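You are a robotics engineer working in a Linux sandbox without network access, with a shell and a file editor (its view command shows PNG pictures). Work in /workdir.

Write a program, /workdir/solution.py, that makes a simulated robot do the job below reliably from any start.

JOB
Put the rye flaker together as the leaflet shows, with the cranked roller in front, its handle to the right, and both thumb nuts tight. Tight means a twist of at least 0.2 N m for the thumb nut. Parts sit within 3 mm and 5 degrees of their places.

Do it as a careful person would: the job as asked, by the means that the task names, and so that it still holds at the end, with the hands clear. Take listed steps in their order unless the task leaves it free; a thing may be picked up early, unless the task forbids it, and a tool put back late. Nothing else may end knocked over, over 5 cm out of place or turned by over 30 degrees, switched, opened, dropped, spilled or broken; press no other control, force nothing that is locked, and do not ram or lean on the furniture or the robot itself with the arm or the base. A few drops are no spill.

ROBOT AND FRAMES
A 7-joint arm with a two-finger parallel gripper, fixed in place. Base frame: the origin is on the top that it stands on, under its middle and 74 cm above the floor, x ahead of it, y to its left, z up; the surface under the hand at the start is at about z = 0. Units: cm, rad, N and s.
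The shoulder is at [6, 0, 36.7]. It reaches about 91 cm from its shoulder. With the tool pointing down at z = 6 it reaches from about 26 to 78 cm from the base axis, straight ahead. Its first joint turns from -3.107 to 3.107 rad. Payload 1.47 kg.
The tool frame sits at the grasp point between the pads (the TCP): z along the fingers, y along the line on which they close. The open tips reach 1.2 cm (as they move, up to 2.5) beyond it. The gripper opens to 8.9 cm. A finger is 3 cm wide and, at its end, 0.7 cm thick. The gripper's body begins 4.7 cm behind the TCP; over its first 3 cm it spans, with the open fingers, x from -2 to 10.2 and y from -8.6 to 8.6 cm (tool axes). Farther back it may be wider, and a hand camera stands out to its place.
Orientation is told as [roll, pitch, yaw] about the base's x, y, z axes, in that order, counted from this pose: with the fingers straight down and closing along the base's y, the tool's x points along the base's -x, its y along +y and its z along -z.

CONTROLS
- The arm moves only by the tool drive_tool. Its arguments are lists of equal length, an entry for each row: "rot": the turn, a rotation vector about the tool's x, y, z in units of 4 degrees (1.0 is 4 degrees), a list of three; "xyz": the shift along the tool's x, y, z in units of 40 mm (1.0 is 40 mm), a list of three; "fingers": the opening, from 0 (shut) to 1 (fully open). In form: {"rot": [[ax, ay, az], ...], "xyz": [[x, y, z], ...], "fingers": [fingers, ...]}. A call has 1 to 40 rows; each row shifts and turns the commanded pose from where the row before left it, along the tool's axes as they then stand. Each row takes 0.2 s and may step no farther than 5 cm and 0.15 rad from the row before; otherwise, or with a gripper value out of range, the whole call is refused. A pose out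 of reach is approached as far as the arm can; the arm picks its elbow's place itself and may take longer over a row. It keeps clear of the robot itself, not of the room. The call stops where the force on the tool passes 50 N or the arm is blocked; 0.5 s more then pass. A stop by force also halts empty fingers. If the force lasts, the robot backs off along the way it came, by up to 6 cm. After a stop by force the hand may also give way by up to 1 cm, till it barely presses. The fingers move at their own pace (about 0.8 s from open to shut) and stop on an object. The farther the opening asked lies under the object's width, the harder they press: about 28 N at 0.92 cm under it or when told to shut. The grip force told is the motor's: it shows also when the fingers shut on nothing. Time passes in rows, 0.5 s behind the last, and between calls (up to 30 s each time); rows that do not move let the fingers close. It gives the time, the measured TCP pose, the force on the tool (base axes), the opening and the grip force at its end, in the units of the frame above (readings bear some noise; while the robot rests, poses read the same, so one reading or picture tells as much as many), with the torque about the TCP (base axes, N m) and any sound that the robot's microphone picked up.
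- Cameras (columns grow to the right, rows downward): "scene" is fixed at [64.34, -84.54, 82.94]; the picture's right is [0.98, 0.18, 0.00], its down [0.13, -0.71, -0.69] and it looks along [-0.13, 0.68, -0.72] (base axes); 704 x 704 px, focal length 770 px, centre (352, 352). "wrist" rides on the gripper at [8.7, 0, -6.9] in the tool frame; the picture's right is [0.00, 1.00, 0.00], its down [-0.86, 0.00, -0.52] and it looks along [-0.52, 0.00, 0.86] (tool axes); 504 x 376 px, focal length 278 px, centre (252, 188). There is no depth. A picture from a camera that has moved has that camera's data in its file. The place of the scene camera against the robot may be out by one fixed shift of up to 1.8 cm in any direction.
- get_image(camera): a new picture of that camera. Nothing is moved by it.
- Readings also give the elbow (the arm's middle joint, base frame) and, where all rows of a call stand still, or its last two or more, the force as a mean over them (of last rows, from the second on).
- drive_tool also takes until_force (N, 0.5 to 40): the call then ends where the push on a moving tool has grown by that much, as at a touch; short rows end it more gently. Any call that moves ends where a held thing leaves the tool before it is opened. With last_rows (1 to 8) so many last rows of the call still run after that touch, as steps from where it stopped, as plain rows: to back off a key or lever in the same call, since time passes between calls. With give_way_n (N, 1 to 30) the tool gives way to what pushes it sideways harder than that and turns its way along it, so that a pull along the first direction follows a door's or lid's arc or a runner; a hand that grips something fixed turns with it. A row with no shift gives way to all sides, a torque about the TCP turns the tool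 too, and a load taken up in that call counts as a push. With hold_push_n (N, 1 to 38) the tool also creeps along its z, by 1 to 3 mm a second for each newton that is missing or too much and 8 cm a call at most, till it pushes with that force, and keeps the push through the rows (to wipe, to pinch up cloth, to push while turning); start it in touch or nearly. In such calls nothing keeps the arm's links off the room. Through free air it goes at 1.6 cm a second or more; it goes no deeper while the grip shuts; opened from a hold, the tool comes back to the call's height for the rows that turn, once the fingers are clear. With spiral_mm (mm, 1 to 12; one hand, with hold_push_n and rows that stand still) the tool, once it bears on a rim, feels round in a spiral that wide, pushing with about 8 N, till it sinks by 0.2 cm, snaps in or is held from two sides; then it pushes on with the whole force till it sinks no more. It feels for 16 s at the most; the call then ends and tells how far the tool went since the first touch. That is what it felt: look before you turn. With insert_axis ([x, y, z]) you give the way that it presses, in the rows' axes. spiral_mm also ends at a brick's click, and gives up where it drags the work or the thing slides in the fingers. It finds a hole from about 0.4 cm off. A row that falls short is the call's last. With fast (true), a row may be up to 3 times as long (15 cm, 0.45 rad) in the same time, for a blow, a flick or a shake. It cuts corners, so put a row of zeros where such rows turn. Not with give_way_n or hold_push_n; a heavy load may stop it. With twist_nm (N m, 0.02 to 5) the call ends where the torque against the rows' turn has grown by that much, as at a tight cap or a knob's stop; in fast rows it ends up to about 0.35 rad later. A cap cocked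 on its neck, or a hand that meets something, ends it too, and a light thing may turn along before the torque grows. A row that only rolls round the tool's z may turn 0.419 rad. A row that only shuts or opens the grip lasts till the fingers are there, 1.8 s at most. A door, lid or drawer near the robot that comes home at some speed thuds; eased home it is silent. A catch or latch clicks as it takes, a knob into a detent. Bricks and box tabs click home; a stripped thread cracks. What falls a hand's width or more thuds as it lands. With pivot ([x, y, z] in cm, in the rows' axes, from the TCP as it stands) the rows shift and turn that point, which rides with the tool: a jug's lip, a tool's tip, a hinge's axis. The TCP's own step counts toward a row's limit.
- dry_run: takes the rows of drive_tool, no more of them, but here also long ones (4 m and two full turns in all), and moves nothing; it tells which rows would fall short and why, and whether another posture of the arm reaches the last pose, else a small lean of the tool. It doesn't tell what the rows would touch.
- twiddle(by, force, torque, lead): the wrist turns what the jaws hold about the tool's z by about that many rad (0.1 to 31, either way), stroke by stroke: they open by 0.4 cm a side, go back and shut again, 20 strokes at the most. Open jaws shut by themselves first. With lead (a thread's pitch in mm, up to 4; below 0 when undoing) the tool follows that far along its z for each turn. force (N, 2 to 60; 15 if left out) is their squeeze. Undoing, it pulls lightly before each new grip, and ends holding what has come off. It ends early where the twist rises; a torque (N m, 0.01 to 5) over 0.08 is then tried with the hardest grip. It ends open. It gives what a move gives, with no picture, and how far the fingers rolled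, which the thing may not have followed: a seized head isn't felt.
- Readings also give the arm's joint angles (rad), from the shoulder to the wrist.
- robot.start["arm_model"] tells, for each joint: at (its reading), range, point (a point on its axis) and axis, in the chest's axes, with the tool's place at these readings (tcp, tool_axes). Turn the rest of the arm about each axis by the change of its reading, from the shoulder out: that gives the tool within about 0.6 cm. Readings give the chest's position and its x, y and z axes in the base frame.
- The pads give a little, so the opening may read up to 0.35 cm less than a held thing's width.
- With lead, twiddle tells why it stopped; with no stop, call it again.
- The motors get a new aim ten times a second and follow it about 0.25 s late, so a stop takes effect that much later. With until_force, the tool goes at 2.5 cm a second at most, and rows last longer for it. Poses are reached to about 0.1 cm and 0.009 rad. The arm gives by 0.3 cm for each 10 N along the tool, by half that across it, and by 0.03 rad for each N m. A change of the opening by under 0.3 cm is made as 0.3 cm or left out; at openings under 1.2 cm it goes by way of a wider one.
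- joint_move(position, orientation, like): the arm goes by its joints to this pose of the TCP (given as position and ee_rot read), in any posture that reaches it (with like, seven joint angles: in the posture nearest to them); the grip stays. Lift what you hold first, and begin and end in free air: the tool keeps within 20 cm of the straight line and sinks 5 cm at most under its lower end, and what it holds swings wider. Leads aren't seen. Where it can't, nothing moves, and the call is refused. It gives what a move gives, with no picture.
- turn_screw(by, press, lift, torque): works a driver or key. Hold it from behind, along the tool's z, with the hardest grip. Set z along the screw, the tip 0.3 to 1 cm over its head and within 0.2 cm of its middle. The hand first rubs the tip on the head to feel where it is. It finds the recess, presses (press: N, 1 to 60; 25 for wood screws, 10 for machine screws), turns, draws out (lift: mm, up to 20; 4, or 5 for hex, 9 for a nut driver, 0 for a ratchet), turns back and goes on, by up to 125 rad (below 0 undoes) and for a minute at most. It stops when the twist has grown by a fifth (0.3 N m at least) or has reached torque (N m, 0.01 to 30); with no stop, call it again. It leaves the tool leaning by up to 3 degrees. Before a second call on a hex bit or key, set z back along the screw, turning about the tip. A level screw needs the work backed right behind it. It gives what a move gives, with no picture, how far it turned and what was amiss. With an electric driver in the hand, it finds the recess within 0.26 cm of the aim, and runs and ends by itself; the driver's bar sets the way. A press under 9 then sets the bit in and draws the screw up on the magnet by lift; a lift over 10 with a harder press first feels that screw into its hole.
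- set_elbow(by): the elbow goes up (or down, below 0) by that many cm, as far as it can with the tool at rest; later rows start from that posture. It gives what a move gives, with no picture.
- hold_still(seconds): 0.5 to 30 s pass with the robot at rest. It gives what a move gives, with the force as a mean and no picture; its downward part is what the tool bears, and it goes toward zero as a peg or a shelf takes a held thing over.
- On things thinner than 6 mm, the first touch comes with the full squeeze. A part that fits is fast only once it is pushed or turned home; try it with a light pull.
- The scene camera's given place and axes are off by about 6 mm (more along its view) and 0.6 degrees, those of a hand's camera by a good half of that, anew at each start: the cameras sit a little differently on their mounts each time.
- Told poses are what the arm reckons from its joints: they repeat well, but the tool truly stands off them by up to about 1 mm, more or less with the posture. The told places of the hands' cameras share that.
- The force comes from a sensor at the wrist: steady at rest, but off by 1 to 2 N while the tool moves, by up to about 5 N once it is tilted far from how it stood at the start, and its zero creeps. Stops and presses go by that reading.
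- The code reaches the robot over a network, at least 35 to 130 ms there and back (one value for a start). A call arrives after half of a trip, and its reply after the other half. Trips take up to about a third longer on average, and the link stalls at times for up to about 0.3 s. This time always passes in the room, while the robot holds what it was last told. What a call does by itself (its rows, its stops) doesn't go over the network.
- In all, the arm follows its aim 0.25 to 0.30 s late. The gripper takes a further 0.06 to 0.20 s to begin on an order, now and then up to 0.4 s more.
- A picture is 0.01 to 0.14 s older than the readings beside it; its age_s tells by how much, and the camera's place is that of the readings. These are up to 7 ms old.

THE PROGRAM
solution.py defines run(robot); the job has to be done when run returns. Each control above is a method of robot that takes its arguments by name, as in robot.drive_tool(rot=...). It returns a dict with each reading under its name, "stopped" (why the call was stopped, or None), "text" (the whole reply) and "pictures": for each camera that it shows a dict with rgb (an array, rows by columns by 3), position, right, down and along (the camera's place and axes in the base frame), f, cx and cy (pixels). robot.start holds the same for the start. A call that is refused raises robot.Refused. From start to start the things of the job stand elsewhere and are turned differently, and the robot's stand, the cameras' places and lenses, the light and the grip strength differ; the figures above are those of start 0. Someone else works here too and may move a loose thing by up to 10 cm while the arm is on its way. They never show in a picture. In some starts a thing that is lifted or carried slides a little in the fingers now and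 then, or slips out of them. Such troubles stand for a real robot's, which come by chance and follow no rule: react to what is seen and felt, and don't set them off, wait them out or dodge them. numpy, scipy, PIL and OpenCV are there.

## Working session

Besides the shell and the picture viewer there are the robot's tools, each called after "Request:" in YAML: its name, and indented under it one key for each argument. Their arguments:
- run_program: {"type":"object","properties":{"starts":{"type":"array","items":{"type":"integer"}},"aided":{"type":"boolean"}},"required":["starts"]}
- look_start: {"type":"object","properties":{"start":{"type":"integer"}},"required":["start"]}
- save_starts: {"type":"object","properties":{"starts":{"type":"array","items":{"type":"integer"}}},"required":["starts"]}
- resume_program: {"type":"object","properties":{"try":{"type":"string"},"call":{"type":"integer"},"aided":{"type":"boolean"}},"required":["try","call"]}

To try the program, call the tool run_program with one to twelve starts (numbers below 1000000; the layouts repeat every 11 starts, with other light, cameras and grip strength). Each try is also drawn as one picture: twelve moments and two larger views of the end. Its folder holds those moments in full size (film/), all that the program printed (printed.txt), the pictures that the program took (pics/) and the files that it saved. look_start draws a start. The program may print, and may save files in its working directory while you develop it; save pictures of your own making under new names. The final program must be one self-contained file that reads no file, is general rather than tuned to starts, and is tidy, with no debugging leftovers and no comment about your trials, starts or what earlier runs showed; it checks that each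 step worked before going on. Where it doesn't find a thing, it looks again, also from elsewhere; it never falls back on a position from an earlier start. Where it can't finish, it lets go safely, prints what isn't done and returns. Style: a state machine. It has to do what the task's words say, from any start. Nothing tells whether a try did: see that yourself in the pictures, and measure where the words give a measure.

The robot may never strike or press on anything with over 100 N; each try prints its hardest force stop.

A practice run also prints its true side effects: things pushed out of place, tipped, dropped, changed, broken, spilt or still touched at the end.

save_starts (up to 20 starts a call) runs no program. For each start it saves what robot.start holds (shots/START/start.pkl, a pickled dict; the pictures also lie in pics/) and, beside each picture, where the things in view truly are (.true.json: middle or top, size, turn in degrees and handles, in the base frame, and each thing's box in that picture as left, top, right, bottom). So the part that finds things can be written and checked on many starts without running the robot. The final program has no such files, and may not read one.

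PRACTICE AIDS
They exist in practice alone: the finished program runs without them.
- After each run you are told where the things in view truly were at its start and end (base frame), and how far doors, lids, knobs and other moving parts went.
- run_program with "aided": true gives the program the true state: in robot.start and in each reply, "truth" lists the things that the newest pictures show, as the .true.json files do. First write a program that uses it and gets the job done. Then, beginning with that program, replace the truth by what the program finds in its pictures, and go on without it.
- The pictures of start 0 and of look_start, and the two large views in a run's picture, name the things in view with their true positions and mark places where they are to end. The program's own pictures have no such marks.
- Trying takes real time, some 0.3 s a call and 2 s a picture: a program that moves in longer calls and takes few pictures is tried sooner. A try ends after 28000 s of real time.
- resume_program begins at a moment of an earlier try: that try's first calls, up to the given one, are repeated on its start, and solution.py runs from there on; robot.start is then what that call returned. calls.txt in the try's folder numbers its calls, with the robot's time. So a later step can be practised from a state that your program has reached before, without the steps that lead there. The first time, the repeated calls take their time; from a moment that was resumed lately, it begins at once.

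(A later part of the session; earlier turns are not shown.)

```bash
cd /workdir && cat src/g_plan.py
```

```text
# ---------------------------------------------------------------- planning grips and ways

APPROACH = 7.0  # the hand takes its last look this far back from a grip
SNUG = 0.12  # the least room that the fingers need
STRADDLE = 2.8  # the opening that has the catcher's knob between the fingers
PITCHES = np.radians([0, 10, -10, 20, -20, 30, -30, 38, -38, 45, -45, 52])


class Grip:
    """A way to hold a thing: `hold` is the thing's pose in the tool's axes."""

    def __init__(self, hold, pinch, pitch):
        self.hold, self.pinch, self.pitch, self.width = hold, pinch, pitch, pinch.width
        self.cost = pinch.cost + 3.0 * abs(pitch)
        self.opening = min(self.width + 2.0, FULL_OPEN)
        self.loose = min(max(self.width + 0.9, 1.3), FULL_OPEN)

    def tool(self, T):
        """The tool's pose when the thing has the pose T."""
        return T @ inverse(self.hold)


def grips(kind, T):
    """The ways to grip a thing at this pose, the best liked first."""
    found = []
    for pinch in PINCHES[kind]:
        closing = T[:3, :3] @ (np.cos(pinch.heading), np.sin(pinch.heading), 0)
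        if abs(closing[2]) > 0.2:
            continue
        low = max(T[2, 3] + pinch.low if T[2, 2] > 0.9 else 0.0, 0.2)
        for side, pitch in itertools.product(SIDES, PITCHES):
            tool = tool_pose((0, 0, 0), np.arctan2(closing[1], closing[0]) + side * PI / 2, pitch)
            tip = placed(T, pinch.point) + pinch.past * tool[:3, 2]
            tip[2] = max(tip[2], low + 1.55 * abs(np.sin(pitch)))
            tool = shifted(tool, tip - tip_reach(pinch.width) * tool[:3, 2])
            found.append(Grip(inverse(tool) @ T, pinch, pitch))
    return sorted(found, key=lambda grip: grip.cost)


def backed(T, by):
    """The tool drawn back along its fingers."""
    return T @ pose((0, 0, -by))


def ways_in(step):
    """The ways by which a part may go to its seat: a cost, and poses in the frame's axes."""
    seat = pose(step.seat)
    if step.kind == "catcher":
        for start, stop in ((-11.9, -6.0), (-11.9, -7.7), (-9.5, -6.0), (-7.7, -7.7), (-6.0, -6.0), (-5.0, -5.0)):
            moves = ((0, start, 13.5), (0, start, 0.1), (0, stop, 0.1))
            yield 0.4 * (start + 11.9) - 0.3 * (stop + 5.0), [shifted(seat, by) for by in moves]
    else:
        lift = STUD_TOP + 1.5 - step.seat[2] + (2.0 if "roller" in step.kind else 0.0)
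        for k in range(TURNS[step.kind]):
            end = seat @ spin(2, 2 * PI * k / TURNS[step.kind])
            yield 0.0, [shifted(end, lift * UP), end]


def dense(poses, step=1.5):
    """The poses and others between them."""
    found = [poses[0]]
    for A, B in zip(poses, poses[1:]):
        count = int(np.ceil(max(gap(A, B)[0] / step, 1e-3)))
        found += [between(A, B, (k + 1) / count) for k in range(count)]
    return found


class Planner:
    def __init__(self, world):
        self.world, self.joints = world, world.joints
        self.barred = []  # tool poses that the robot would not go to

    def posture(self, T, but=(), near=None):
        """Joint angles for a tool pose with the arm clear, or None."""
        if any(far < 2.0 and angle < 0.1 for far, angle in (gap(T, U) for U in self.barred)):
            return None
        q = self.joints.solve(T, near)
        return q if q is not None and self.world.arm_room(q, but) > 0.5 else None

    def followed(self, tools, but=()):
        """The arm's posture at the first of these tool poses, if it can go on through the rest."""
        first = q = self.posture(tools[0], but)
        for T in tools[1:]:
            q = None if q is None else self.posture(T, but, q)
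        return None if q is None else first

    def pick_cost(self, thing, T, grip, but=()):
        """What it costs to take a thing from the pose T with this grip; inf if it can't be done."""
        tool, skip = grip.tool(T), (thing, *but)
        tools = [backed(tool, APPROACH), tool, shifted(tool, 4 * UP)]
        q = self.followed(tools, skip)
        if q is None or apart(finger_shape(grip.width + 0.6), tool, thing.shape, T, 1.0) < SNUG:
            return np.inf
        least = min(self.world.hand_room(U, grip.width, skip, 0.6) for U in tools[1:])
        for U in dense(tools[:2], 2.5):
            least = min(least, self.world.hand_room(U, grip.opening, skip, 0.6))
            if min(least, *(apart(s, U, thing.shape, T, 1.0) for s in (finger_shape(grip.opening), BODY))) < SNUG:
                return np.inf
        return 1.5 * max(0.0, 0.6 - least) + max(0.0, 1.1 - q[3]) + max(0.0, abs(q[6]) - 2.6)

    def put_cost(self, thing, path, grip, but=()):
        """What it costs to lead a held thing along the path and let it go; inf if it can't be done."""
        skip, frame = (thing, *but), self.world.one("frame")
        inside, end = (*skip, frame, *self.world.riders(frame)), grip.tool(path[-1])
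        if any(self.world.room(thing.shape, T, inside, 0.5) < 0.4 for T in path):
            return np.inf
        least = self.world.hand_room(end, grip.loose, skip, 0.5)
        for T in path[:0:-1] + dense(path, 2.5):
            least = min(least, self.world.hand_room(grip.tool(T), grip.width, skip, 0.5))
            if least < SNUG or self.world.room(thing.shape, T, inside, 0.5) < 0.4:
                return np.inf
        tools = [grip.tool(T) for T in path] + [shifted(end, APPROACH * UP)]
        q = self.followed(tools, skip)
        if q is None or min(self.world.hand_room(U, grip.loose, skip, 0.5) for U in dense([end, tools[-1]], 2.5)) < SNUG:
            return np.inf
        return max(0.0, 0.5 - least) + max(0.0, abs(q[6]) - 2.5)

    def way_in(self, thing, step, grip, but=()):
        """The cheapest way into the seat with this grip: its cost and its poses in the frame's axes."""
        frame, best = self.world.one("frame"), (np.inf, None)
        for extra, path in ways_in(step):
            if extra + 0.4 < best[0]:
                cost = extra + self.put_cost(thing, [frame.T @ T for T in path], grip, but)
                best = min(best, (cost, path), key=lambda b: b[0])
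        return best

    def seating(self, thing, step, but=()):
        """The best few grips with which the part can go into its seat, with their costs."""
        steepest = {"nut": 0.01, "catcher": 0.6}.get(step.kind, 0.4)
        found = []
        for grip in grips(thing.kind, pose(10 * UP)):
            if grip.pinch.cost < 1 and abs(grip.pitch) < steepest and len(found) < 16:
                cost = grip.cost + self.way_in(thing, step, grip, but)[0]
                found += [(cost, grip)] if np.isfinite(cost) else []
        return sorted(found, key=lambda f: f[0])

    def direct(self, thing, T, seating):
        """The best of the seating grips with which a thing can be taken from the pose T, or None."""
        best = (np.inf, None)
        for cost, grip in seating if T[2, 2] > 0.9 else []:
            if cost < best[0]:
                best = min(best, (cost + self.pick_cost(thing, T, grip), grip), key=lambda b: b[0])
        return best[1]

    def free_spots(self, thing):
        """Places in easy reach with room all round, the roomiest first."""
        world = self.world
        cells = world.cells(radius=60.0)[::7]
        cells = cells[(np.linalg.norm(cells[:, :2] - self.joints.shoulder[:2], axis=1) > 34)]
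        room = world.inside_rim(cells)
        for shape, T in world.shapes([thing]) + world.clutter:
            flat = np.clip(placed(inverse(T), cells), shape.low, shape.high)
            room = np.minimum(room, np.linalg.norm((placed(T, flat) - cells)[:, :2], axis=1))
        merit = np.minimum(room, thing.shape.radius + 7) - 0.03 * np.linalg.norm(cells - thing.at, axis=1)
        for _ in range(4):
            best = merit.argmax()
            yield cells[best]
            merit[np.linalg.norm(cells - cells[best], axis=1) < 8] = -np.inf

    def parking(self, thing, grip, seating):
        """A pose on the table to which this grip can bring a thing, and from which it can be seated."""
        heading = yaw_of(grip.tool(thing.T)) - self.joints.bearing(thing.at) - yaw_of(grip.tool(np.eye(4)))
        for spot, turn in itertools.product(self.free_spots(thing), (0, 0.8, -0.8, 1.6, -1.6, 2.4, -2.4, PI)):
            T = upright(spot[0], spot[1], self.joints.bearing(spot) + heading + turn, -thing.shape.low[2])
            if np.isfinite(self.put_cost(thing, [shifted(T, 5 * UP), T], grip)):
                if not seating or self.direct(thing, T, seating[:6]):
                    return T
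        return None

    def fetch(self, thing, seating=()):
        """The best grip that brings a thing to a better place on the table, or None."""
        costs = [(grip.cost + self.pick_cost(thing, thing.T, grip), grip) for grip in grips(thing.kind, thing.T)]
        for cost, grip in sorted(costs, key=lambda c: c[0]):
            if np.isfinite(cost) and self.parking(thing, grip, seating) is not None:
                return grip
        return None

    def move_for(self, step):
        """What to take next and how: a thing, a grip, and whether it is only set down elsewhere."""
        world, frame = self.world, self.world.one("frame")
        parts = [thing for thing in world.all(step.kind) if thing.carrier is not frame]
        parts.sort(key=lambda thing: abs(self.joints.radius(thing.at) - 45))
        seating = self.seating(parts[0], step)
        for thing in parts:
            if grip := self.direct(thing, thing.T, seating):
                return thing, grip, False
        for thing in parts:
            if grip := seating and self.fetch(thing, seating):
                return thing, grip, True
        near = [parts[0].at] if seating else [placed(frame.T, step.seat), placed(frame.T, (0, -12, 0))]
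        others = [thing for thing in world.things if thing.kind in PINCHES and not thing.carrier]
        for other in sorted(others, key=lambda thing: np.linalg.norm(near - thing.at, axis=1).min())[:4]:
            if seating:
                frees = any(np.isfinite(self.pick_cost(parts[0], parts[0].T, grip, [other]))
                            for grip in grips(step.kind, parts[0].T))
            else:
                frees = self.seating(parts[0], step, [other])
            if grip := frees and self.fetch(other):
                return other, grip, True
        return None

    def shove(self, catcher):
        """Tool poses that push the catcher home, a finger on each side of its knob; or None."""
        frame = self.world.one("frame")
        out = placed(inverse(frame.T), catcher.at)[1]

        def touching(y, side, lean):
            tool = tool_pose((0, 0, 0), side * PI / 2, -side * lean)
            corner = placed(tool, (-side * 1.55, 0, tip_reach(STRADDLE)))
            return frame.T @ shifted(tool, (0, y - 5.5, 2.6 + 3.1 * np.sin(lean)) - corner)

        for last, first, side in itertools.product((0.33, 0.45), (0.33, 0.15, 0.0), SIDES):
            start, end = touching(out - 0.6, side, first), touching(0.3, side, last)
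            tools = [shifted(start, 6 * UP), start, end, backed(end, APPROACH + 2)]
            if self.followed(tools) is not None:
                if all(self.world.hand_room(T, STRADDLE, [catcher], 0.5) > 0.25 for T in dense(tools)):
                    return tools
        return None

    def viewpoints(self, target, distance, turns=(0, 0.8, -0.8, 1.6, -1.6, 2.4, -2.4),
                   pitches=(0.45, 0.25, 0.65, 0.05, 0.85, 1.0)):
        """Free tool poses from which the camera has the target before it."""
        for turn, pitch in itertools.product(turns, pitches):
            T = tool_pose((0, 0, 0), self.joints.bearing(target) + PI + turn, pitch)
            T = shifted(T, target - placed(T @ HAND_CAMERA, (0, -0.1 * distance, distance)))
            if self.world.hand_room(T, FULL_OPEN) > 2.0 and self.posture(T) is not None:
                yield T

    def room_at(self, T, q, width, load):
        """The least room round the arm, the hand and its load (a thing and its grip, or None)."""
        but = load[:1] if load else ()
        least = min(self.world.hand_room(T, width, but), self.world.arm_room(q, but))
        if load:
            thing, U = load[0], T @ load[1].hold
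            least = min(least, self.world.room(thing.shape, U, but), placed(U, thing.shape.corners)[:, 2].min())
        return least

    def lifts(self, T, q, width, load):
        """Hovers that a straight line joins to this pose: their costs, poses and joint angles."""
        here = min(self.room_at(T, q, width, load), 1.5)
        outward = spin(2, self.joints.bearing(T[:3, 3]))[:3, :3]
        inward = -np.sign(self.joints.radius(T[:3, 3]) - 47)
        best = {}
        for slant in ((0, 0), (0.4 * inward, 0), (0.9 * inward, 0), (0.6 * inward, 0.5), (0.6 * inward, -0.5)):
            near, cost = q, 3 * np.hypot(*slant)
            for lift in (0, 2, 4, 6, 8, 10, 12, 14, 16, 18, 21, 24, 27, 30):
                U = shifted(T, lift * outward @ (*slant, 1))
                near = self.joints.solve(U, near) if lift else q
                room = -1 if near is None else self.room_at(U, near, width, load)
                if room < min(here, 0.5) - 0.15:
                    break
                cost += 6 * max(0.0, here - room)
                if room > 2.0 and cost + lift < best.get(lift, [np.inf])[0]:
                    best[lift] = cost + lift, U, near
            if 24 in best and best[24][0] < 26:
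                break
        return list(best.values())

    def sweep_is_clear(self, start, end, width, load):
        count = int(np.abs((end - start) * (2.5, 2, 1, 1.5, 1, 1, 0.5)).max() / 0.1) + 2
        postures = np.linspace(start, end, count)
        return all(self.room_at(self.joints.forward(q)[0], q, width, load) > 2.0
                   for q in postures[np.argsort(np.abs(np.arange(count) - count / 2))])

    def route(self, T, q, goal, width, load):
        """A way from the pose T to the goal: a hover over each, and the joint angles at the two."""
        q_goal = self.joints.solve(goal)
        if q_goal is None:
            return None
        pairs = itertools.product(self.lifts(T, q, width, load), self.lifts(goal, q_goal, width, load))
        for (_, start, q_start), (_, end, q_end) in sorted(pairs, key=lambda p: p[0][0] + p[1][0]):
            if self.sweep_is_clear(q_start, q_end, width, load):
                return start, q_start, end, q_end
        return None
```

```bash
cd /workdir && cat src/h_job.py
```

```text
# ---------------------------------------------------------------- the job

class Trouble(Exception):
    """A step has gone wrong."""


IN_HAND = (0.3, 0.04, 0.1, 0.005, 0.04, 0.005)
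SLIPPED = (1.0, 0.04, 1.0, 0.01, 0.3, 0.01)
IN_SLOT = (0.3, 0.05, 0.02, 0.001, 0.001, 0.005)
LOOSE = ("plate", "catcher", "hopper", "bearing", "keeper", "nut")


def blanket(height):
    """Stands for all that is not known yet, up to this height."""
    return Shape([box(200.0, 200.0, (-1.0, height))], step=500.0), np.eye(4)


def closest_turn(kind, T, like):
    """Of the poses in which the thing looks as at T, the one nearest to another."""
    return min((T @ spin(2, 2 * PI * k / TURNS[kind]) for k in range(TURNS[kind])), key=lambda U: gap(U, like)[1])


class Job:
    """The state machine. Each state is a method that returns the next state."""

    def __init__(self, robot):
        self.robot, self.arm = robot, Arm(robot)
        self.world = World(self.arm.joints)
        self.planner = Planner(self.world)
        self.mount = np.eye(4)
        self.views = []  # the pictures of the latest survey
        self.seated = {}  # the thing in each finished step's seat
        self.step = self.thing = self.grip = self.path = None
        self.parking = self.held = False
        self.failures = collections.Counter()

    def run(self):
        state = self.survey
        while state:
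            try:
                state = state()
            except Trouble as trouble:
                print("trouble:", trouble)
                state = self.recover

    # ------------------------------------------------------------ moving and looking

    @property
    def frame(self):
        return self.world.one("frame")

    @property
    def load(self):
        return (self.thing, self.grip) if self.held else None

    def check_load(self):
        if self.held and (self.arm.let_go or abs(self.arm.width - self.grip.width) > 0.6):
            self.held = False
            self.forget(self.thing)
            raise Trouble(f"the {self.thing.kind} has left the fingers")

    def line(self, T, **options):
        there = gap(self.arm.aim, T) < (1e-3, 1e-3) or self.arm.line(T, **options)
        self.check_load()
        if not there:
            raise Trouble("a straight move fell short")

    def travel(self, goal, detour=True):
        """Go to a pose over all that stands between."""
        arm, planner = self.arm, self.planner
        route = planner.route(arm.tool, arm.q, goal, arm.width, self.load)
        if route is None:
            bearing = (arm.joints.bearing(goal[:3, 3]) + arm.joints.bearing(arm.tool[:3, 3])) / 2
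            if not detour:
                planner.barred.append(goal)
                raise Trouble("no free way")
            self.travel(tool_pose(arm.joints.shoulder + (44 * np.cos(bearing), 44 * np.sin(bearing), 0), bearing + PI), False)
            return self.travel(goal, False)
        start, q_start, end, q_end = route
        self.line(start)
        pieces = int(abs(q_end[0] - q_start[0]) / 1.2) + 1
        for k, q in enumerate(np.linspace(q_start, q_end, pieces + 1)[1:], 1):
            there = arm.swing(end if k == pieces else arm.joints.forward(q)[0], q)
            self.check_load()
            if not there:
                planner.barred.append(goal)
                raise Trouble("the arm would not swing there")
        self.line(goal, settle=1)

    def look(self):
        view = View(self.robot.get_image(camera="wrist")["pictures"]["wrist"], self.mount)
        self.arm.aim = view.told @ inverse(HAND_CAMERA)
        view.blockers = [(finger_shape(self.arm.width), self.arm.aim), (STAND, np.eye(4))]
        return view

    def look_at(self, target, distance, **options):
        """A list with a picture of the target, or an empty one if the camera can't get there."""
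        for T in itertools.islice(self.planner.viewpoints(target, distance, **options), 3):
            try:
                self.travel(T, detour=False)
            except Trouble:
                continue
            return [self.look()]
        return []

    def scan(self, rings):
        """Take pictures of the table from high up, along rings round the arm."""
        self.arm.grip(FULL_OPEN)
        targets = [(6.0 + radius * np.cos(a), radius * np.sin(a), 0) for radius, spacing, first in rings
                   for a in np.arange(first - 2.8, 2.8, spacing)]
        while seen := [target for target in targets if self.world.inside_rim(target) > 2]:
            target = min(seen, key=lambda t: np.linalg.norm(t - self.arm.tool[:3, 3]))
            targets.remove(target)
            for view in self.look_at(np.array(target), 46.0):
                self.views.append(view)
                self.world.add_table(view)

    # ------------------------------------------------------------ finding and measuring

    def forget(self, thing):
        self.world.things = [t for t in self.world.things if thing not in (t, t.carrier)]

    def missing(self):
        wanted = collections.Counter(step.kind for step in STEPS)
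        return list((wanted - collections.Counter(thing.kind for thing in self.world.things)).elements())

    def spot(self, kind, views, cells):
        T, score = Search(kind, views, self.world.shapes()).among(cells)
        if score > LIKELY:
            self.world.things.append(Thing(kind, T))
        return score > LIKELY

    def spot_leaflet(self):
        """It stands on the largest patch where the table's top is never seen."""
        cells = self.world.cells()
        covered = self.world.covered(cells) * (np.linalg.norm(cells, axis=1) > 35)
        search, best = Search("leaflet", self.views), (None, 0.5)
        for _ in range(3):
            patch = np.linalg.norm(cells - cells[covered.argmax()], axis=1) < 25
            middle = cells[patch & (covered >= 0.6 * covered.max())].mean(0)
            best = max(best, search.near(middle, pose((0, -8, 0))), key=lambda b: b[1])
            covered[patch] = 0
        if best[0] is not None:
            self.world.things.append(Thing("leaflet", best[0]))

    def spot_riders(self, carrier, views):
        """Which of its parts a carrier holds in which slot."""
        kinds, slots = CARRIED[carrier.kind]
        for kind in (kind for kind in kinds if kind in self.missing()):
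            poses = [carrier.T @ pose(slot) @ spin(2, k * PI) for slot in slots for k in range(2 // TURNS[kind])]
            poses = [T for T in poses if all(gap(T, rider.T)[0] > 2 for rider in self.world.riders(carrier))]
            fits = [fit(SHAPES[kind], T, views, self.world.shapes(), 0.4, IN_SLOT, T) for T in poses]
            T, score = max(fits, key=lambda f: f[1], default=(None, 0))
            if score > 0.35:
                self.world.things.append(Thing(kind, T, carrier))

    def spot_parts(self, views, cells):
        for kind, (kinds, _) in CARRIED.items():
            if set(kinds) & set(self.missing()) and (self.world.one(kind) or self.spot(kind, views, cells)):
                self.spot_riders(self.world.one(kind), views)
        for kind in LOOSE:
            while kind in self.missing() and self.spot(kind, views, cells):
                pass

    def measure(self, thing, views):
        """Bring a thing's pose up to date; False if it is not there."""
        world = self.world
        if thing.carrier:
            if not self.measure(thing.carrier, views):
                return False
            thing.T, score = fit(thing.shape, thing.T, views, world.shapes([thing]), 0.3, IN_SLOT, thing.T)
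            return score > 0.4
        search = Search(thing.kind, views, world.shapes([thing]))
        lie = inverse(upright(*thing.at[:2], yaw_of(thing.T))) @ thing.T
        T, score = max(search.settle(thing.T, 0.5), search.near(thing.at * (1, 1, 0), lie), key=lambda f: f[1])
        if score < SURE:
            T, score = max((T, score), search.among(world.cells(thing.at, 13.0), lie), key=lambda f: f[1])
        if score > LIKELY:
            world.move(thing, closest_turn(thing.kind, T, thing.T))
        return score > LIKELY

    def measure_frame(self, views):
        others = self.world.shapes([self.frame])
        if sum(len(visible_edges(self.frame.shape, self.frame.T, view, others)[0]) for view in views) < 250:
            return
        T, score = fit(self.frame.shape, self.frame.T, views, others, 0.35)
        if score < 0.45:
            raise Trouble("the frame is not where it was")
        self.world.move(self.frame, T)

    def sight_hold(self, view, like):
        """The held part's pose in the tool's axes, as the picture has it."""
        tool, shape, others = self.arm.aim, self.thing.shape, self.world.shapes([self.thing])
        T, score = fit(shape, tool @ like, [view], others, 0.3, IN_HAND, tool)
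        U, slipped = fit(shape, tool @ like, [view], others, 0.9, SLIPPED, tool)
        if slipped > score + 0.06:
            T, score = U, slipped
        if score < 0.35:
            raise Trouble(f"the {self.thing.kind} is not in the fingers as it was")
        return inverse(tool) @ T

    def measure_hold(self, view):
        """Follow the part if it has slid between the fingers since it was last seen there."""
        sighted = self.sight_hold(view, self.sighted)
        points = visible_edges(self.thing.shape, self.arm.aim @ sighted, view)[0]
        now, before = (view.project(placed(self.arm.aim @ T, points)) for T in (sighted, self.sighted))
        log("    slid px %.1f" % np.median(np.linalg.norm(now - before, axis=1)))
        if np.median(np.linalg.norm(now - before, axis=1)) > 3.0:
            self.grip.hold = sighted @ inverse(self.sighted) @ self.grip.hold
            self.sighted = sighted
        self.thing.T = self.arm.aim @ self.grip.hold

    # ------------------------------------------------------------ the states

    def survey(self):
        """Look over the table for the leaflet and the frame."""
        arm, world = self.arm, self.world
        world.add_table(View(self.robot.start["pictures"]["scene"]))
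        world.clutter = [blanket(28.0)]
        cells = world.cells(radius=55.0)
        unsafe = np.maximum(18 - world.inside_rim(cells), 0) + np.maximum(38 - np.hypot(cells[:, 0] - 6, cells[:, 1]), 0)
        start = cells[np.argmin(np.linalg.norm(cells - arm.aim[:3, 3], axis=1) + 5 * unsafe)]
        for x, y in (arm.aim[:2, 3], start[:2]):
            arm.line(pose((x, y, 36.0), arm.aim[:3, :3]))
        for rings in SCANS:
            self.scan(rings)
            if not world.one("leaflet"):
                self.spot_leaflet()
            if world.one("leaflet") and (self.frame or self.spot("frame", self.views, world.cells())):
                world.square_walls()
                world.clutter = [blanket(11.0)]
                return self.calibrate
        print("the leaflet and the frame were not both found")
        return self.give_up

    def calibrate(self):
        """See the frame from all sides; that tells how the camera sits on the hand."""
        views = []
        for turn in (-2.4, -0.8, 0.8, 2.4):
            views += self.look_at(self.frame.at + 7 * UP, 22.0, turns=(turn, 0.8 * turn, 1.15 * turn), pitches=(0.0, 0.2))
        if len(views) < 3:
            raise Trouble("the frame could not be seen from all sides")
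        for slack in (0.9, 0.3):
            self.frame.T, score = fit(self.frame.shape, self.frame.T, views, slack=slack, calibrate=True)
        if score < 0.65:
            raise Trouble("the frame does not look as it should")
        self.views += views
        return self.gather

    def gather(self):
        """Find the parts in the pictures; take more of them while a part is missing."""
        world = self.world
        self.spot_parts(self.views, world.cells())
        for rings in SCANS[1:]:
            if self.missing():
                self.scan(rings)
                world.square_walls()
                self.spot_parts(self.views, world.cells())
        world.clutter = []
        return self.choose

    def choose(self):
        """Take up the leaflet's next step."""
        self.step = next((step for step in STEPS if step not in self.seated), None)
        return self.plan if self.step else self.finish

    def plan(self):
        """Choose a part and a grip; a part may first have to go to a better place."""
        move = self.planner.move_for(self.step)
        if move is None:
            print(f"no way to bring the {self.step.kind} to its seat")
            return self.give_up
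        self.thing, self.grip, self.parking = move
        return self.reach

    def reach(self):
        """Go over the part and look at it once more: it may have been moved."""
        thing, grip = self.thing, self.grip
        self.arm.grip(grip.opening)
        self.travel(backed(grip.tool(thing.T), APPROACH))
        before = thing.T
        if not self.measure(thing, [self.look()]):
            self.forget(thing)
            raise Trouble(f"the {thing.kind} is not where it was")
        far, angle = gap(before, thing.T)
        if far > 1.5 or angle > 0.3 or not np.isfinite(self.planner.pick_cost(thing, thing.T, grip)):
            return self.plan
        return self.take

    def take(self):
        arm, thing, grip = self.arm, self.thing, self.grip
        tool = grip.tool(thing.T)
        self.line(backed(tool, 4.5))
        if arm.feel(tool, 5.0):
            raise Trouble(f"the fingers met something on the way to the {thing.kind}")
        arm.grip(grip.width - 1.2)
        arm.rest(2)
        if not -0.5 < arm.width - grip.width < 0.3:
            raise Trouble(f"the fingers missed the {thing.kind}")
        view = self.look()
        off = inverse(tool) @ arm.aim
        grip.hold = pose(-off[:3, 3] * (1, 0, 1)) @ spin(1, -turn_vector(off[:3, :3])[1]) @ grip.hold
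        self.sighted = self.sight_hold(view, grip.hold)
        self.held, thing.carrier = True, None
        self.line(shifted(tool, 4 * UP), speed=8.0)
        return self.park if self.parking else self.carry

    def park(self):
        """Set the part down on a free place."""
        thing, grip = self.thing, self.grip
        seating = self.planner.seating(thing, self.step) if thing.kind == self.step.kind else ()
        T = self.planner.parking(thing, grip, seating)
        if T is None:
            raise Trouble(f"no place to set the {thing.kind} down")
        self.travel(grip.tool(shifted(T, 5 * UP)))
        self.measure_hold(self.look())
        self.line(grip.tool(shifted(T, 1.0 * UP)))
        self.arm.feel(grip.tool(shifted(T, -0.4 * UP)), 3.0, speed=1.2)
        thing.T = T
        self.let_go()
        return self.plan

    def let_go(self):
        self.check_load()
        self.held = False
        self.arm.grip(self.grip.loose)
        self.arm.rest(1)
        self.line(shifted(self.arm.aim, APPROACH * UP), speed=10.0, settle=1)

    def carry(self):
        """Bring the part over its seat."""
        self.path = self.planner.way_in(self.thing, self.step, self.grip)[1]
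        if self.path is None:
            self.parking = True
            return self.park
        self.travel(self.grip.tool(self.frame.T @ self.path[0]))
        return self.align

    def held_at(self, T):
        """The tool's pose that has the held part at T, in the frame's axes."""
        return self.grip.tool(self.frame.T @ T)

    def align(self):
        """Measure the part and the frame in one picture, from high up and again just over the guides."""
        gate = shifted(self.path[1], (self.step.entry + 0.7) * UP)
        self.unloaded = self.arm.rest()
        for _ in range(2):
            view = self.look()
            self.measure_hold(view)
            self.measure_frame([view])
            self.line(self.held_at(gate), speed=8.0, settle=2)
            gate = shifted(gate, -0.4 * UP)
        return {"catcher": self.slide, "nut": self.screw}.get(self.step.kind, self.insert)

    def height_left(self, T):
        return (self.arm.tool[:3, 3] - self.held_at(T)[:3, 3])[2]

    def lower(self, T, within):
        """Lower the held part till it rests at T; where it catches, give way to the side or try beside."""
        arm, free, middle = self.arm, self.unloaded, self.arm.aim[:3, 3]
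        beside = iter(circle(np.zeros(3), UP, radius, 6)[0][k] for radius in (0.2, 0.35) for k in (0, 3, 1, 4, 2, 5))
        for _ in range(12):
            arm.feel(shifted(arm.aim, -(self.height_left(T) + 0.6) * UP), 5.0, speed=2.0)
            self.check_load()
            if self.height_left(T) < within:
                return
            touch = arm.aim
            arm.drive([shifted(touch, -0.2 * UP)] * 3)
            aside = (arm.force - free) * (1, 1, 0)
            if np.linalg.norm(aside) > 0.8:
                step = 0.09 * aside / np.linalg.norm(aside)
            else:
                step = (middle + next(beside) - touch[:3, 3]) * (1, 1, 0)
            arm.drive([shifted(touch, 0.15 * UP), shifted(touch, 0.15 * UP + step)])
        raise Trouble(f"the {self.thing.kind} stops {self.height_left(T):.1f} cm over its seat")

    def insert(self):
        self.lower(self.path[-1], 0.15)
        return self.release

    def slide(self):
        """Lower the catcher before its rails and slide it in as far as the hand can go."""
        arm, (_, start, stop) = self.arm, self.path
        arm.feel(self.held_at(shifted(start, -0.4 * UP)), 3.0, speed=1.5)
        if self.height_left(start) > 0.3:
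            raise Trouble("the catcher did not come down on the base")
        lift = (self.height_left(start) + 0.1) * UP
        if arm.feel(self.held_at(shifted(stop, lift)), 7.0):
            raise Trouble("the catcher does not go between its rails")
        self.thing.T, self.thing.carrier = self.frame.T @ shifted(stop, -0.1 * UP), self.frame
        self.let_go()
        return self.push

    def push(self):
        """Push the catcher home."""
        tools = self.planner.shove(self.thing)
        if tools is None:
            raise Trouble("no room to push the catcher")
        above, start, end, away = tools
        self.arm.grip(STRADDLE)
        self.travel(above)
        self.line(start, speed=8.0)
        self.arm.feel(end, 4.0, speed=2.0)
        self.line(away, speed=10.0, settle=1)
        self.thing.T = self.frame.T @ pose(self.step.seat)
        return self.check

    def screw(self):
        arm, seat = self.arm, self.path[-1]
        arm.feel(self.held_at(seat), 3.0, speed=1.0)
        print("nut touched", self.height_left(seat))
        return None

    def release(self):
        self.thing.T, self.thing.carrier = self.frame.T @ self.path[-1], self.frame
        self.let_go()
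        return self.check

    def check(self):
        """See that the part sits in its seat."""
        thing, view = self.thing, self.look()
        self.measure_frame([view])
        T, score = fit(thing.shape, thing.T, [view], self.world.shapes([thing]), 0.3, (0.2, 0.2, 0.2, 0.02, 0.02, 0.02))
        far, angle = gap(T, thing.T)
        log(f"{thing.kind}: {far:.2f} cm and {np.degrees(angle):.1f} degrees off its seat, score {score:.2f}")
        self.seated[self.step] = thing
        return self.choose

    def recover(self):
        return self.give_up

    def finish(self):
        print("the flaker is together")
        return None

    def give_up(self):
        print("not done:", ", ".join(step.kind for step in STEPS if step not in self.seated))
        return None


# Rings of pictures: radius, spacing and offset. The later ones fill the gaps of the first.
SCANS = (((30, 0.7, 0.0), (66, 0.42, 0.0)), ((48, 0.6, 0.3), (80, 0.35, 0.2)), ((20, 0.8, 0.4), (58, 0.4, 0.1)))


def run(robot):
    Job(robot).run()
```

```bash
cd /workdir && cat w/dbg.py w/e6.py w/L.py w/lg.sh w/show.py w/t9.py w/t15.py; ls runs | tail -30; ls shots; nproc; free -g
```

```text
import pickle, time, sys
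np.set_printoptions(precision=2, suppress=True, linewidth=200)
_LOG = open('log.txt', 'w')
def log(*a): print(*a, file=_LOG, flush=True)
_print = print
def print(*a, **k):
    _print(*a, **k)
    if 'file' not in k: _print('>>>', *a, file=_LOG, flush=True)
_shots = []
class Spy:
    def __init__(s, r): s.r = r; s.start = r.start; s.Refused = r.Refused; s.n = 0; s.job = None
    def __getattr__(s, name):
        def f(**k):
            try: o = getattr(s.r, name)(**k)
            except s.r.Refused as e:
                s.n += 1; log(s.n, name, 'REFUSED', e); raise
            s.n += 1
            if name == 'get_image':
                p = dict(o['pictures'][k['camera']]); j = s.job
                p.update(tag='%d %s' % (s.n, j.state), cam=k['camera'], truth=o.get('truth'), width=j.arm.width, n=s.n, state=j.state, mount=j.mount,
                         things=[(t.kind, t.T.copy()) for t in j.world.things], held=j.held and (j.thing.kind, j.grip.hold.copy()), held_index=j.held and j.world.things.index(j.thing))
                _shots.append(p); log(s.n, 'picture', len(_shots) - 1)
            elif 'position' in o:
                opt = {a: b for a, b in k.items() if a not in ('rot', 'xyz', 'fingers', 'position', 'orientation', 'like', 'insert_axis')}
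                log(s.n, name[:5], len(k.get('xyz', [])), opt or '', 't', o['time'], np.array(o['position']), 'F', np.array(o['ft_force']), 'w', o['width'], o['grasp_force'],
                    'q', np.round(o['joint angles'], 1) if name == 'joint_move' else '', (o['stopped'] or '')[:90], {a: b for a, b in o.items() if a not in KEYS and 'stopped' not in a} or '')
                if name == 'twiddle' or 'spiral_mm' in k: log('   TEXT', o['text'].split('chest axes')[-1].split('\n', 1)[-1].replace('\n', ' | '), o['ft_torque'])
            return o
        return f
KEYS = ('stopped', 'text', 'time', 'position', 'ee_rot', 'ft_force', 'ft_torque', 'width', 'grasp_force', 'joint angles', 'elbow', 'chest position', 'chest axes', 'pictures', 'truth', 'mean force', "joints allow a turn about the tool's z of")
def _wrap(name):
    f = getattr(Job, name)
    def g(self):
        self.state = name; t0 = time.process_time()
        log('==', name, self.step and self.step.kind, self.thing and self.thing.kind)
        try: return f(self)
        finally:
            if time.process_time() - t0 > 3: log('   cpu', round(time.process_time() - t0, 1))
            if name == 'gather': log('   ', ' | '.join('%s %s %d' % (t.kind, t.at[:2], np.degrees(yaw_of(t.T))) for t in self.world.things), 'missing', self.missing())
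            if name == 'plan' and self.grip: log('    grip pitch %d w %.1f cost %.2f park %s at %s' % (np.degrees(self.grip.pitch), self.grip.width, self.grip.cost, self.parking, self.thing.at))
            if name == 'calibrate': log('    mount', self.mount[:3, 3], np.degrees(turn_vector(self.mount[:3, :3])))
    setattr(Job, name, g)
for _n in STATES if 'STATES' in globals() else 'survey calibrate gather choose plan reach take park carry align insert slide push screw release check recover find inspect finish give_up unseat'.split():
    if hasattr(Job, _n): _wrap(_n)
_fit = fit
_names = {id(v): k for k, v in SHAPES.items()}
def fit(shape, T, views, others=(), slack=0.6, play=ON_TABLE, about=None, calibrate=False):
    U, sc = _fit(shape, T, views, others, slack, play, about, calibrate)
    if sys._getframe(1).f_code.co_name not in ('settle', 'spot_riders', '<listcomp>'):
        A = T if about is None else about
        log('    fit', _names.get(id(shape)), 'score %.2f' % sc, 'd', A[:3, :3].T @ (U[:3, 3] - T[:3, 3]), 'r', np.degrees(A[:3, :3].T @ turn_vector(U[:3, :3] @ T[:3, :3].T)))
    return U, sc
_among = Search.among
def among(self, cells, lie=np.eye(4)):
    T, sc = _among(self, cells, lie); log('    among', self.kind, '%.2f' % sc, T[:3, 3]); return T, sc
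Search.among = among
_measure = Job.measure
def measure(self, thing, views):
    T = thing.T; ok = _measure(self, thing, views); log('    measure', thing.kind, ok, thing.at - T[:3, 3], round(np.degrees(gap(T, thing.T)[1]), 1), err(thing)); return ok
Job.measure = measure
KIND={'flaker frame':'frame','enamel catcher':'catcher','bronze bearing':'bearing','black keeper':'keeper','green panel':'panel','cranked roller':'cranked roller','plain roller':'plain roller','top plate':'plate','copper hopper':'hopper','thumb nut':'nut','panel holder':'holder','roller rest':'rest','leaflet':'leaflet'}
def err(thing):
    if not _shots or not _shots[-1]['truth']: return ''
    c = [t for t in _shots[-1]['truth'] if KIND.get(t['name']) == thing.kind]
    if not c: return ''
    mid = placed(thing.T, thing.shape.middle)
    t = min(c, key=lambda t: np.linalg.norm(mid - t['centre']))
    n = TURNS[thing.kind]
    return 'ERR %s %.1f tilt %.1f/%s' % (thing.T[:3, :3].T @ (mid - t['centre']), np.degrees(wrap((yaw_of(thing.T) - np.radians(t['yaw'])) * n) / n), np.degrees(np.arccos(min(1, thing.T[2, 2]))), t['tilt'])
_mh = Job.measure_hold
def measure_hold(self, *a, **k):
    r = _mh(self, *a, **k); log('    hold', err(self.thing)); return r
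Job.measure_hold = measure_hold
_mf = Job.measure_frame
def measure_frame(self, *a, **k):
    r = _mf(self, *a, **k); log('    frame', self.frame.at, round(np.degrees(yaw_of(self.frame.T)), 2), err(self.frame)); return r
Job.measure_frame = measure_frame
def run(robot):
    spy = Spy(robot); job = spy.job = Job(spy); job.state = ''
    try: job.run()
    finally:
        pickle.dump(_shots, open('shots.pkl', 'wb'))
        pickle.dump({k: v for k, v in robot.start.items()}, open('start.pkl', 'wb'))
def recover(self):
    self.failures[self.step] += 1
    if self.held: return self.give_up
    if self.failures[self.step] > 2: return self.give_up
    self.arm.grip(self.grip.opening)
    self.arm.line(backed(self.arm.aim, 4.0))
    if len(self.missing()) > getattr(self, 'gone', 0):
        self.gone = len(self.missing()); self.arm.grip(FULL_OPEN); p = self.arm.tool[:3, 3] * (1, 1, 0)
        self.arm.rest(10); self.world.clutter = [blanket(12.0)]
        for turn in (0, 1.6, -1.6): self.look_at(p, 35.0, turns=(turn, 0.6 * turn))
        log('DROPPED', self.thing.kind, [t for t in _shots[-1]['truth'] + _shots[-2]['truth'] + _shots[-3]['truth'] if KIND.get(t['name']) == self.thing.kind and np.linalg.norm(t['centre'] - p) < 25][:2])
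        return None

    return self.plan
Job.recover = recover
def screw(self):
    arm, seat = self.arm, self.path[-1]
    arm.feel(self.held_at(seat), 3.0, speed=1.0); self.look()
    log("nut touched", self.height_left(seat), arm.q)
    for k in range(4):
        arm.reading = self.robot.twiddle(by=22.0, force=20, torque=0.35, lead=0.8)
        arm.aim = arm.tool
        log(" twiddled", self.height_left(seat), arm.q[6])
        self.look()
        if arm.reading['stopped'] or 'rose' in arm.reading['text'] or self.height_left(seat) < -0.3: break
    self.thing.T, self.thing.carrier = self.frame.T @ self.path[-1], self.frame
    self.held = False
    arm.opening = arm.width
    self.let_go()
    return self.check
Job.screw = screw
_wrap('screw'); _wrap('recover')
import os; os.environ['OPENBLAS_NUM_THREADS']='1'
import sys,glob,pickle,json,time; sys.path.insert(0,'/workdir/w')
from vw import load, mont
for f in sorted(glob.glob('/workdir/src/[a-z]_*.py')): exec(compile(open(f).read(),f,'exec'))
np.set_printoptions(precision=2,suppress=True,linewidth=170)
exec('def draw'+open('/workdir/w/dims.py').read().split('def draw')[1].split('def fitdims')[0])
def start(s): return pickle.load(open(f'/workdir/shots/{s}/start.pkl','rb'))
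KIND={'flaker frame':'frame','enamel catcher':'catcher','bronze bearing':'bearing','black keeper':'keeper','green panel':'panel','cranked roller':'cranked roller','plain roller':'plain roller','top plate':'plate','copper hopper':'hopper','thumb nut':'nut','panel holder':'holder','roller rest':'rest','leaflet':'leaflet'}
def true_pose(t):
    k=KIND.get(t['name']); 
    if k is None: return None,None
    c=np.array(t['centre'],float); T=upright(c[0],c[1],np.radians(t['yaw']),t['foot_top_z'][0])
    if k=='frame': T=T@pose((0,2.25,0))
    if k=='catcher': T=T@pose((0,1,0))
    if k=='leaflet': T=T@pose((0,-9.65,0))
    if 'roller' in k: T[:3,3]=t['handles'][0]
    return k,T
def truths(shots):
    d={}
    for p in shots:
        for t in p['truth'] or []: d[(t['name'],tuple(np.round(np.array(t['centre'])/2)))]=t
    return [true_pose(t) for t in d.values() if t['name'] in KIND]
def topview(items,F,ext=28,k=10,label=''):
    im=np.full((2*ext*k,2*ext*k,3),255,np.uint8); B=inverse(F)
    for g in range(-25,26,5):
        c=int((ext+g)*k); cv2.line(im,(c,0),(c,2*ext*k),(225,225,225)); cv2.line(im,(0,c),(2*ext*k,c),(225,225,225))
    for shape,T in items:
        for so in shape.solids:
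            P=placed(B@T,so.corners)[:,:2]*(1,-1)
            cv2.polylines(im,[cv2.convexHull(((P+ext)*k).astype(np.int32))],True,(150,60,0),1)
    r=placed(B,(6,0,0))[:2]*(1,-1); cv2.line(im,(ext*k,ext*k),tuple(((r+ext)*k).astype(int)),(0,0,255))
    cv2.putText(im,label,(5,20),0,.7,(0,0,0),2); return im
def rebuild(run,i):
    sh=load(run+'/'); p=sh[i]; st=pickle.load(open('/workdir/runs/%s/start.pkl'%run,'rb')); J=Joints(st); W=World(J); P=Planner(W)
    W.add_table(View(st['pictures']['scene']))
    for o in sh:
        if o['state'] in ('survey','gather'): W.add_table(View(o))
    W.things=[Thing(k,T) for k,T in p['things']]
    if W.one('leaflet'): W.square_walls()
    F=W.one('frame')
    for t in W.things:
        for c in W.things:
            if c.kind in CARRIED and t.kind in CARRIED[c.kind][0] and np.linalg.norm((t.at-c.at)[:2])<5: t.carrier=c
        if F and t is not F and any(s.kind==t.kind and np.linalg.norm(placed(F.T,s.seat)-t.at)<.5 for s in STEPS): t.carrier=F
    return sh,J,W,P
def view(p):
    v=View(p,p['mount'].copy()); v.tool=v.told@inverse(HAND_CAMERA); v.blockers=[(finger_shape(p['width']),v.tool),(STAND,np.eye(4))]; return v
#!/bin/bash
# lg.sh run from-pattern
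sed -n "/$2/,\$p" /workdir/runs/$1/log.txt | grep -v "^[0-9]* drive 1  " | sed 's/stopped in row/stop r/; s/the force on the tool changed by as much as was asked.*/force/; s/until_force/uf/; s/ q  / /' | cut -c1-${3:-170}
exec(open('/workdir/w/L.py').read())
# show.py run idx[,idx..] [k] [raw]
sh=load(sys.argv[1]+'/'); ims=[]
k=float(sys.argv[3]) if len(sys.argv)>3 else 1.5
for i in map(int,sys.argv[2].split(',')):
    p=sh[i]; v=View(p,p['mount'] if p['cam']=='wrist' else None)
    tool=v.told@inverse(HAND_CAMERA); v.blockers=[(finger_shape(p['width']),tool)] if p['cam']=='wrist' else []
    items=[(SHAPES[a],T) for a,T in p['things']]
    if p['held']:
        H=tool@p['held'][1]; c=[j for j,(a,T) in enumerate(p['things']) if a==p['held'][0]]
        j=p.get('held_index',c[0]); items[j]=(items[j][0],H)
    im=cv2.resize(np.ascontiguousarray(v.rgb[:,:,::-1]),None,fx=k,fy=k,interpolation=cv2.INTER_CUBIC)
    if 'raw' not in sys.argv:
      for shape,T in items:
        P,_=visible_edges(shape,T,v,[o for o in items if o[1] is not T])
        for a in (v.project(placed(T,P))+.5)*k-.5: cv2.circle(im,(int(a[0]*8),int(a[1]*8)),6,(255,0,255),-1,cv2.LINE_AA,3)
    cv2.putText(im,'%d: %s'%(i,p['tag']),(3,14),0,.5,(0,255,255)); ims.append(im)
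n=2 if k>1.1 else 3
while len(ims)%n and len(ims)>n: ims.append(ims[0]*0)
cv2.imwrite('/workdir/w/a.png',np.vstack([np.hstack(ims[i:i+n]) for i in range(0,len(ims),n)]))
exec(open('/workdir/w/L.py').read())
for s in map(int,sys.argv[1:]):
    sh=load('007_start%d/'%s); tr=truths(sh); J=Joints(start(s)); W=World(J); P=Planner(W)
    for p in sh:
        if p['tag']!='scene0': W.add_table(View(p))
    W.things=[Thing(k,T) for k,T in tr]; W.square_walls(); F=W.one('frame')
    for t in W.things:
        if 'roller' in t.kind: t.carrier=W.one('rest')
        if t.kind=='panel': t.carrier=W.one('holder')
    print('\n',s,end=' ')
    for step in STEPS:
        t0=time.time()
        for rep in range(4):
            r=P.move_for(step)
            if not r or not r[2]: break
            t,g,_=r; print('(park %s p%.0f w%.1f)'%(t.kind[:4],np.degrees(g.pitch),g.width),end=' '); t.T=P.parking(t,g,P.seating(t,step) if t.kind==step.kind else ()); t.carrier=None
        if r and not r[2]:
            t,g,_=r; c,path=P.way_in(t,step,g)
            if step.kind=='catcher': t.T=F.T@path[-1]; print('shove',P.shove(t) is not None,end=' ')
            print('%s p%.0f w%.1f %s%.0fs |'%(step.kind[:4],np.degrees(g.pitch),g.width,'y%.1f,%.1f '%(path[1][1,3],path[2][1,3]) if step.kind=='catcher' else '',time.time()-t0),end=' ',flush=True)
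        else: t=[t for t in W.all(step.kind) if t.carrier is not F][0]; print('%s FAIL %.0fs |'%(step.kind,time.time()-t0),end=' ',flush=True)
        t.T=F.T@pose(step.seat); t.carrier=F
exec(open('/workdir/w/L.py').read())
run=sys.argv[1]; sh=load(run+'/'); st=pickle.load(open('runs/%s/start.pkl'%run,'rb')); J=Joints(st); W=World(J)
W.add_table(View(st['pictures']['scene'])); vs=[view(p) for p in sh if p['state']=='survey'][:int(sys.argv[2])]
for v in vs: W.add_table(v)
tr=dict(truths(sh)); print(tr['leaflet'][:3,3],np.degrees(yaw_of(tr['leaflet'])))
cells=W.cells(); cov=W.covered(cells)*(np.linalg.norm(cells,axis=1)>35)
im=np.zeros((600,600,3),np.uint8); px=lambda p:(int(300+3*p[0]),int(300-3*p[1]))
for c,k in zip(cells,cov): cv2.circle(im,px(c),2,(60,int(min(255,20*k)),0),-1)
cv2.polylines(im,[cv2.convexHull(np.array([px(p) for p in placed(tr['leaflet'],SHAPES['leaflet'].corners)]))],True,(0,0,255))
S=Search('leaflet',vs); T=tr['leaflet']; print('true',S.match(S.best_views(T),T),S.settle(T,1.0)[1])
for _ in range(3):
    patch=np.linalg.norm(cells-cells[cov.argmax()],axis=1)<25; middle=cells[patch&(cov>=.6*cov.max())].mean(0); cv2.circle(im,px(middle),4,(255,255,255))
    U,sc=S.near(middle,pose((0,-8,0))); print(middle,U[:3,3],np.degrees(yaw_of(U)),sc); cov[patch]=0
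ims=[cv2.resize(draw(v,[(SHAPES['leaflet'],T)],placed(v.camera,(0,0,1)),250,1.2),(400,400)) for v in S.best_views(T)]
cv2.imwrite('w/a.png',np.hstack([cv2.resize(im,(800,800)),np.vstack([np.hstack(ims[:2]),np.hstack(ims[2:])])]))
007_start10
007_start2
007_start3
007_start4
007_start5
007_start6
007_start7
007_start8
007_start9
008_start0
009_start0
010_start0
010_start3
011_start0
012_start0
013_start0
013_start3
014_start0
014_start1
014_start7
015_start0
015_start1
016_start10
016_start2
016_start3
016_start4
016_start5
016_start6
016_start7
016_start9
0
1
10
11
12
13
14
15
16
17
18
19
2
3
4
5
6
7
8
9
2
               total        used        free      shared  buff/cache   available
Mem:               3           0           3           0           0           3
Swap:              0           0           0
```

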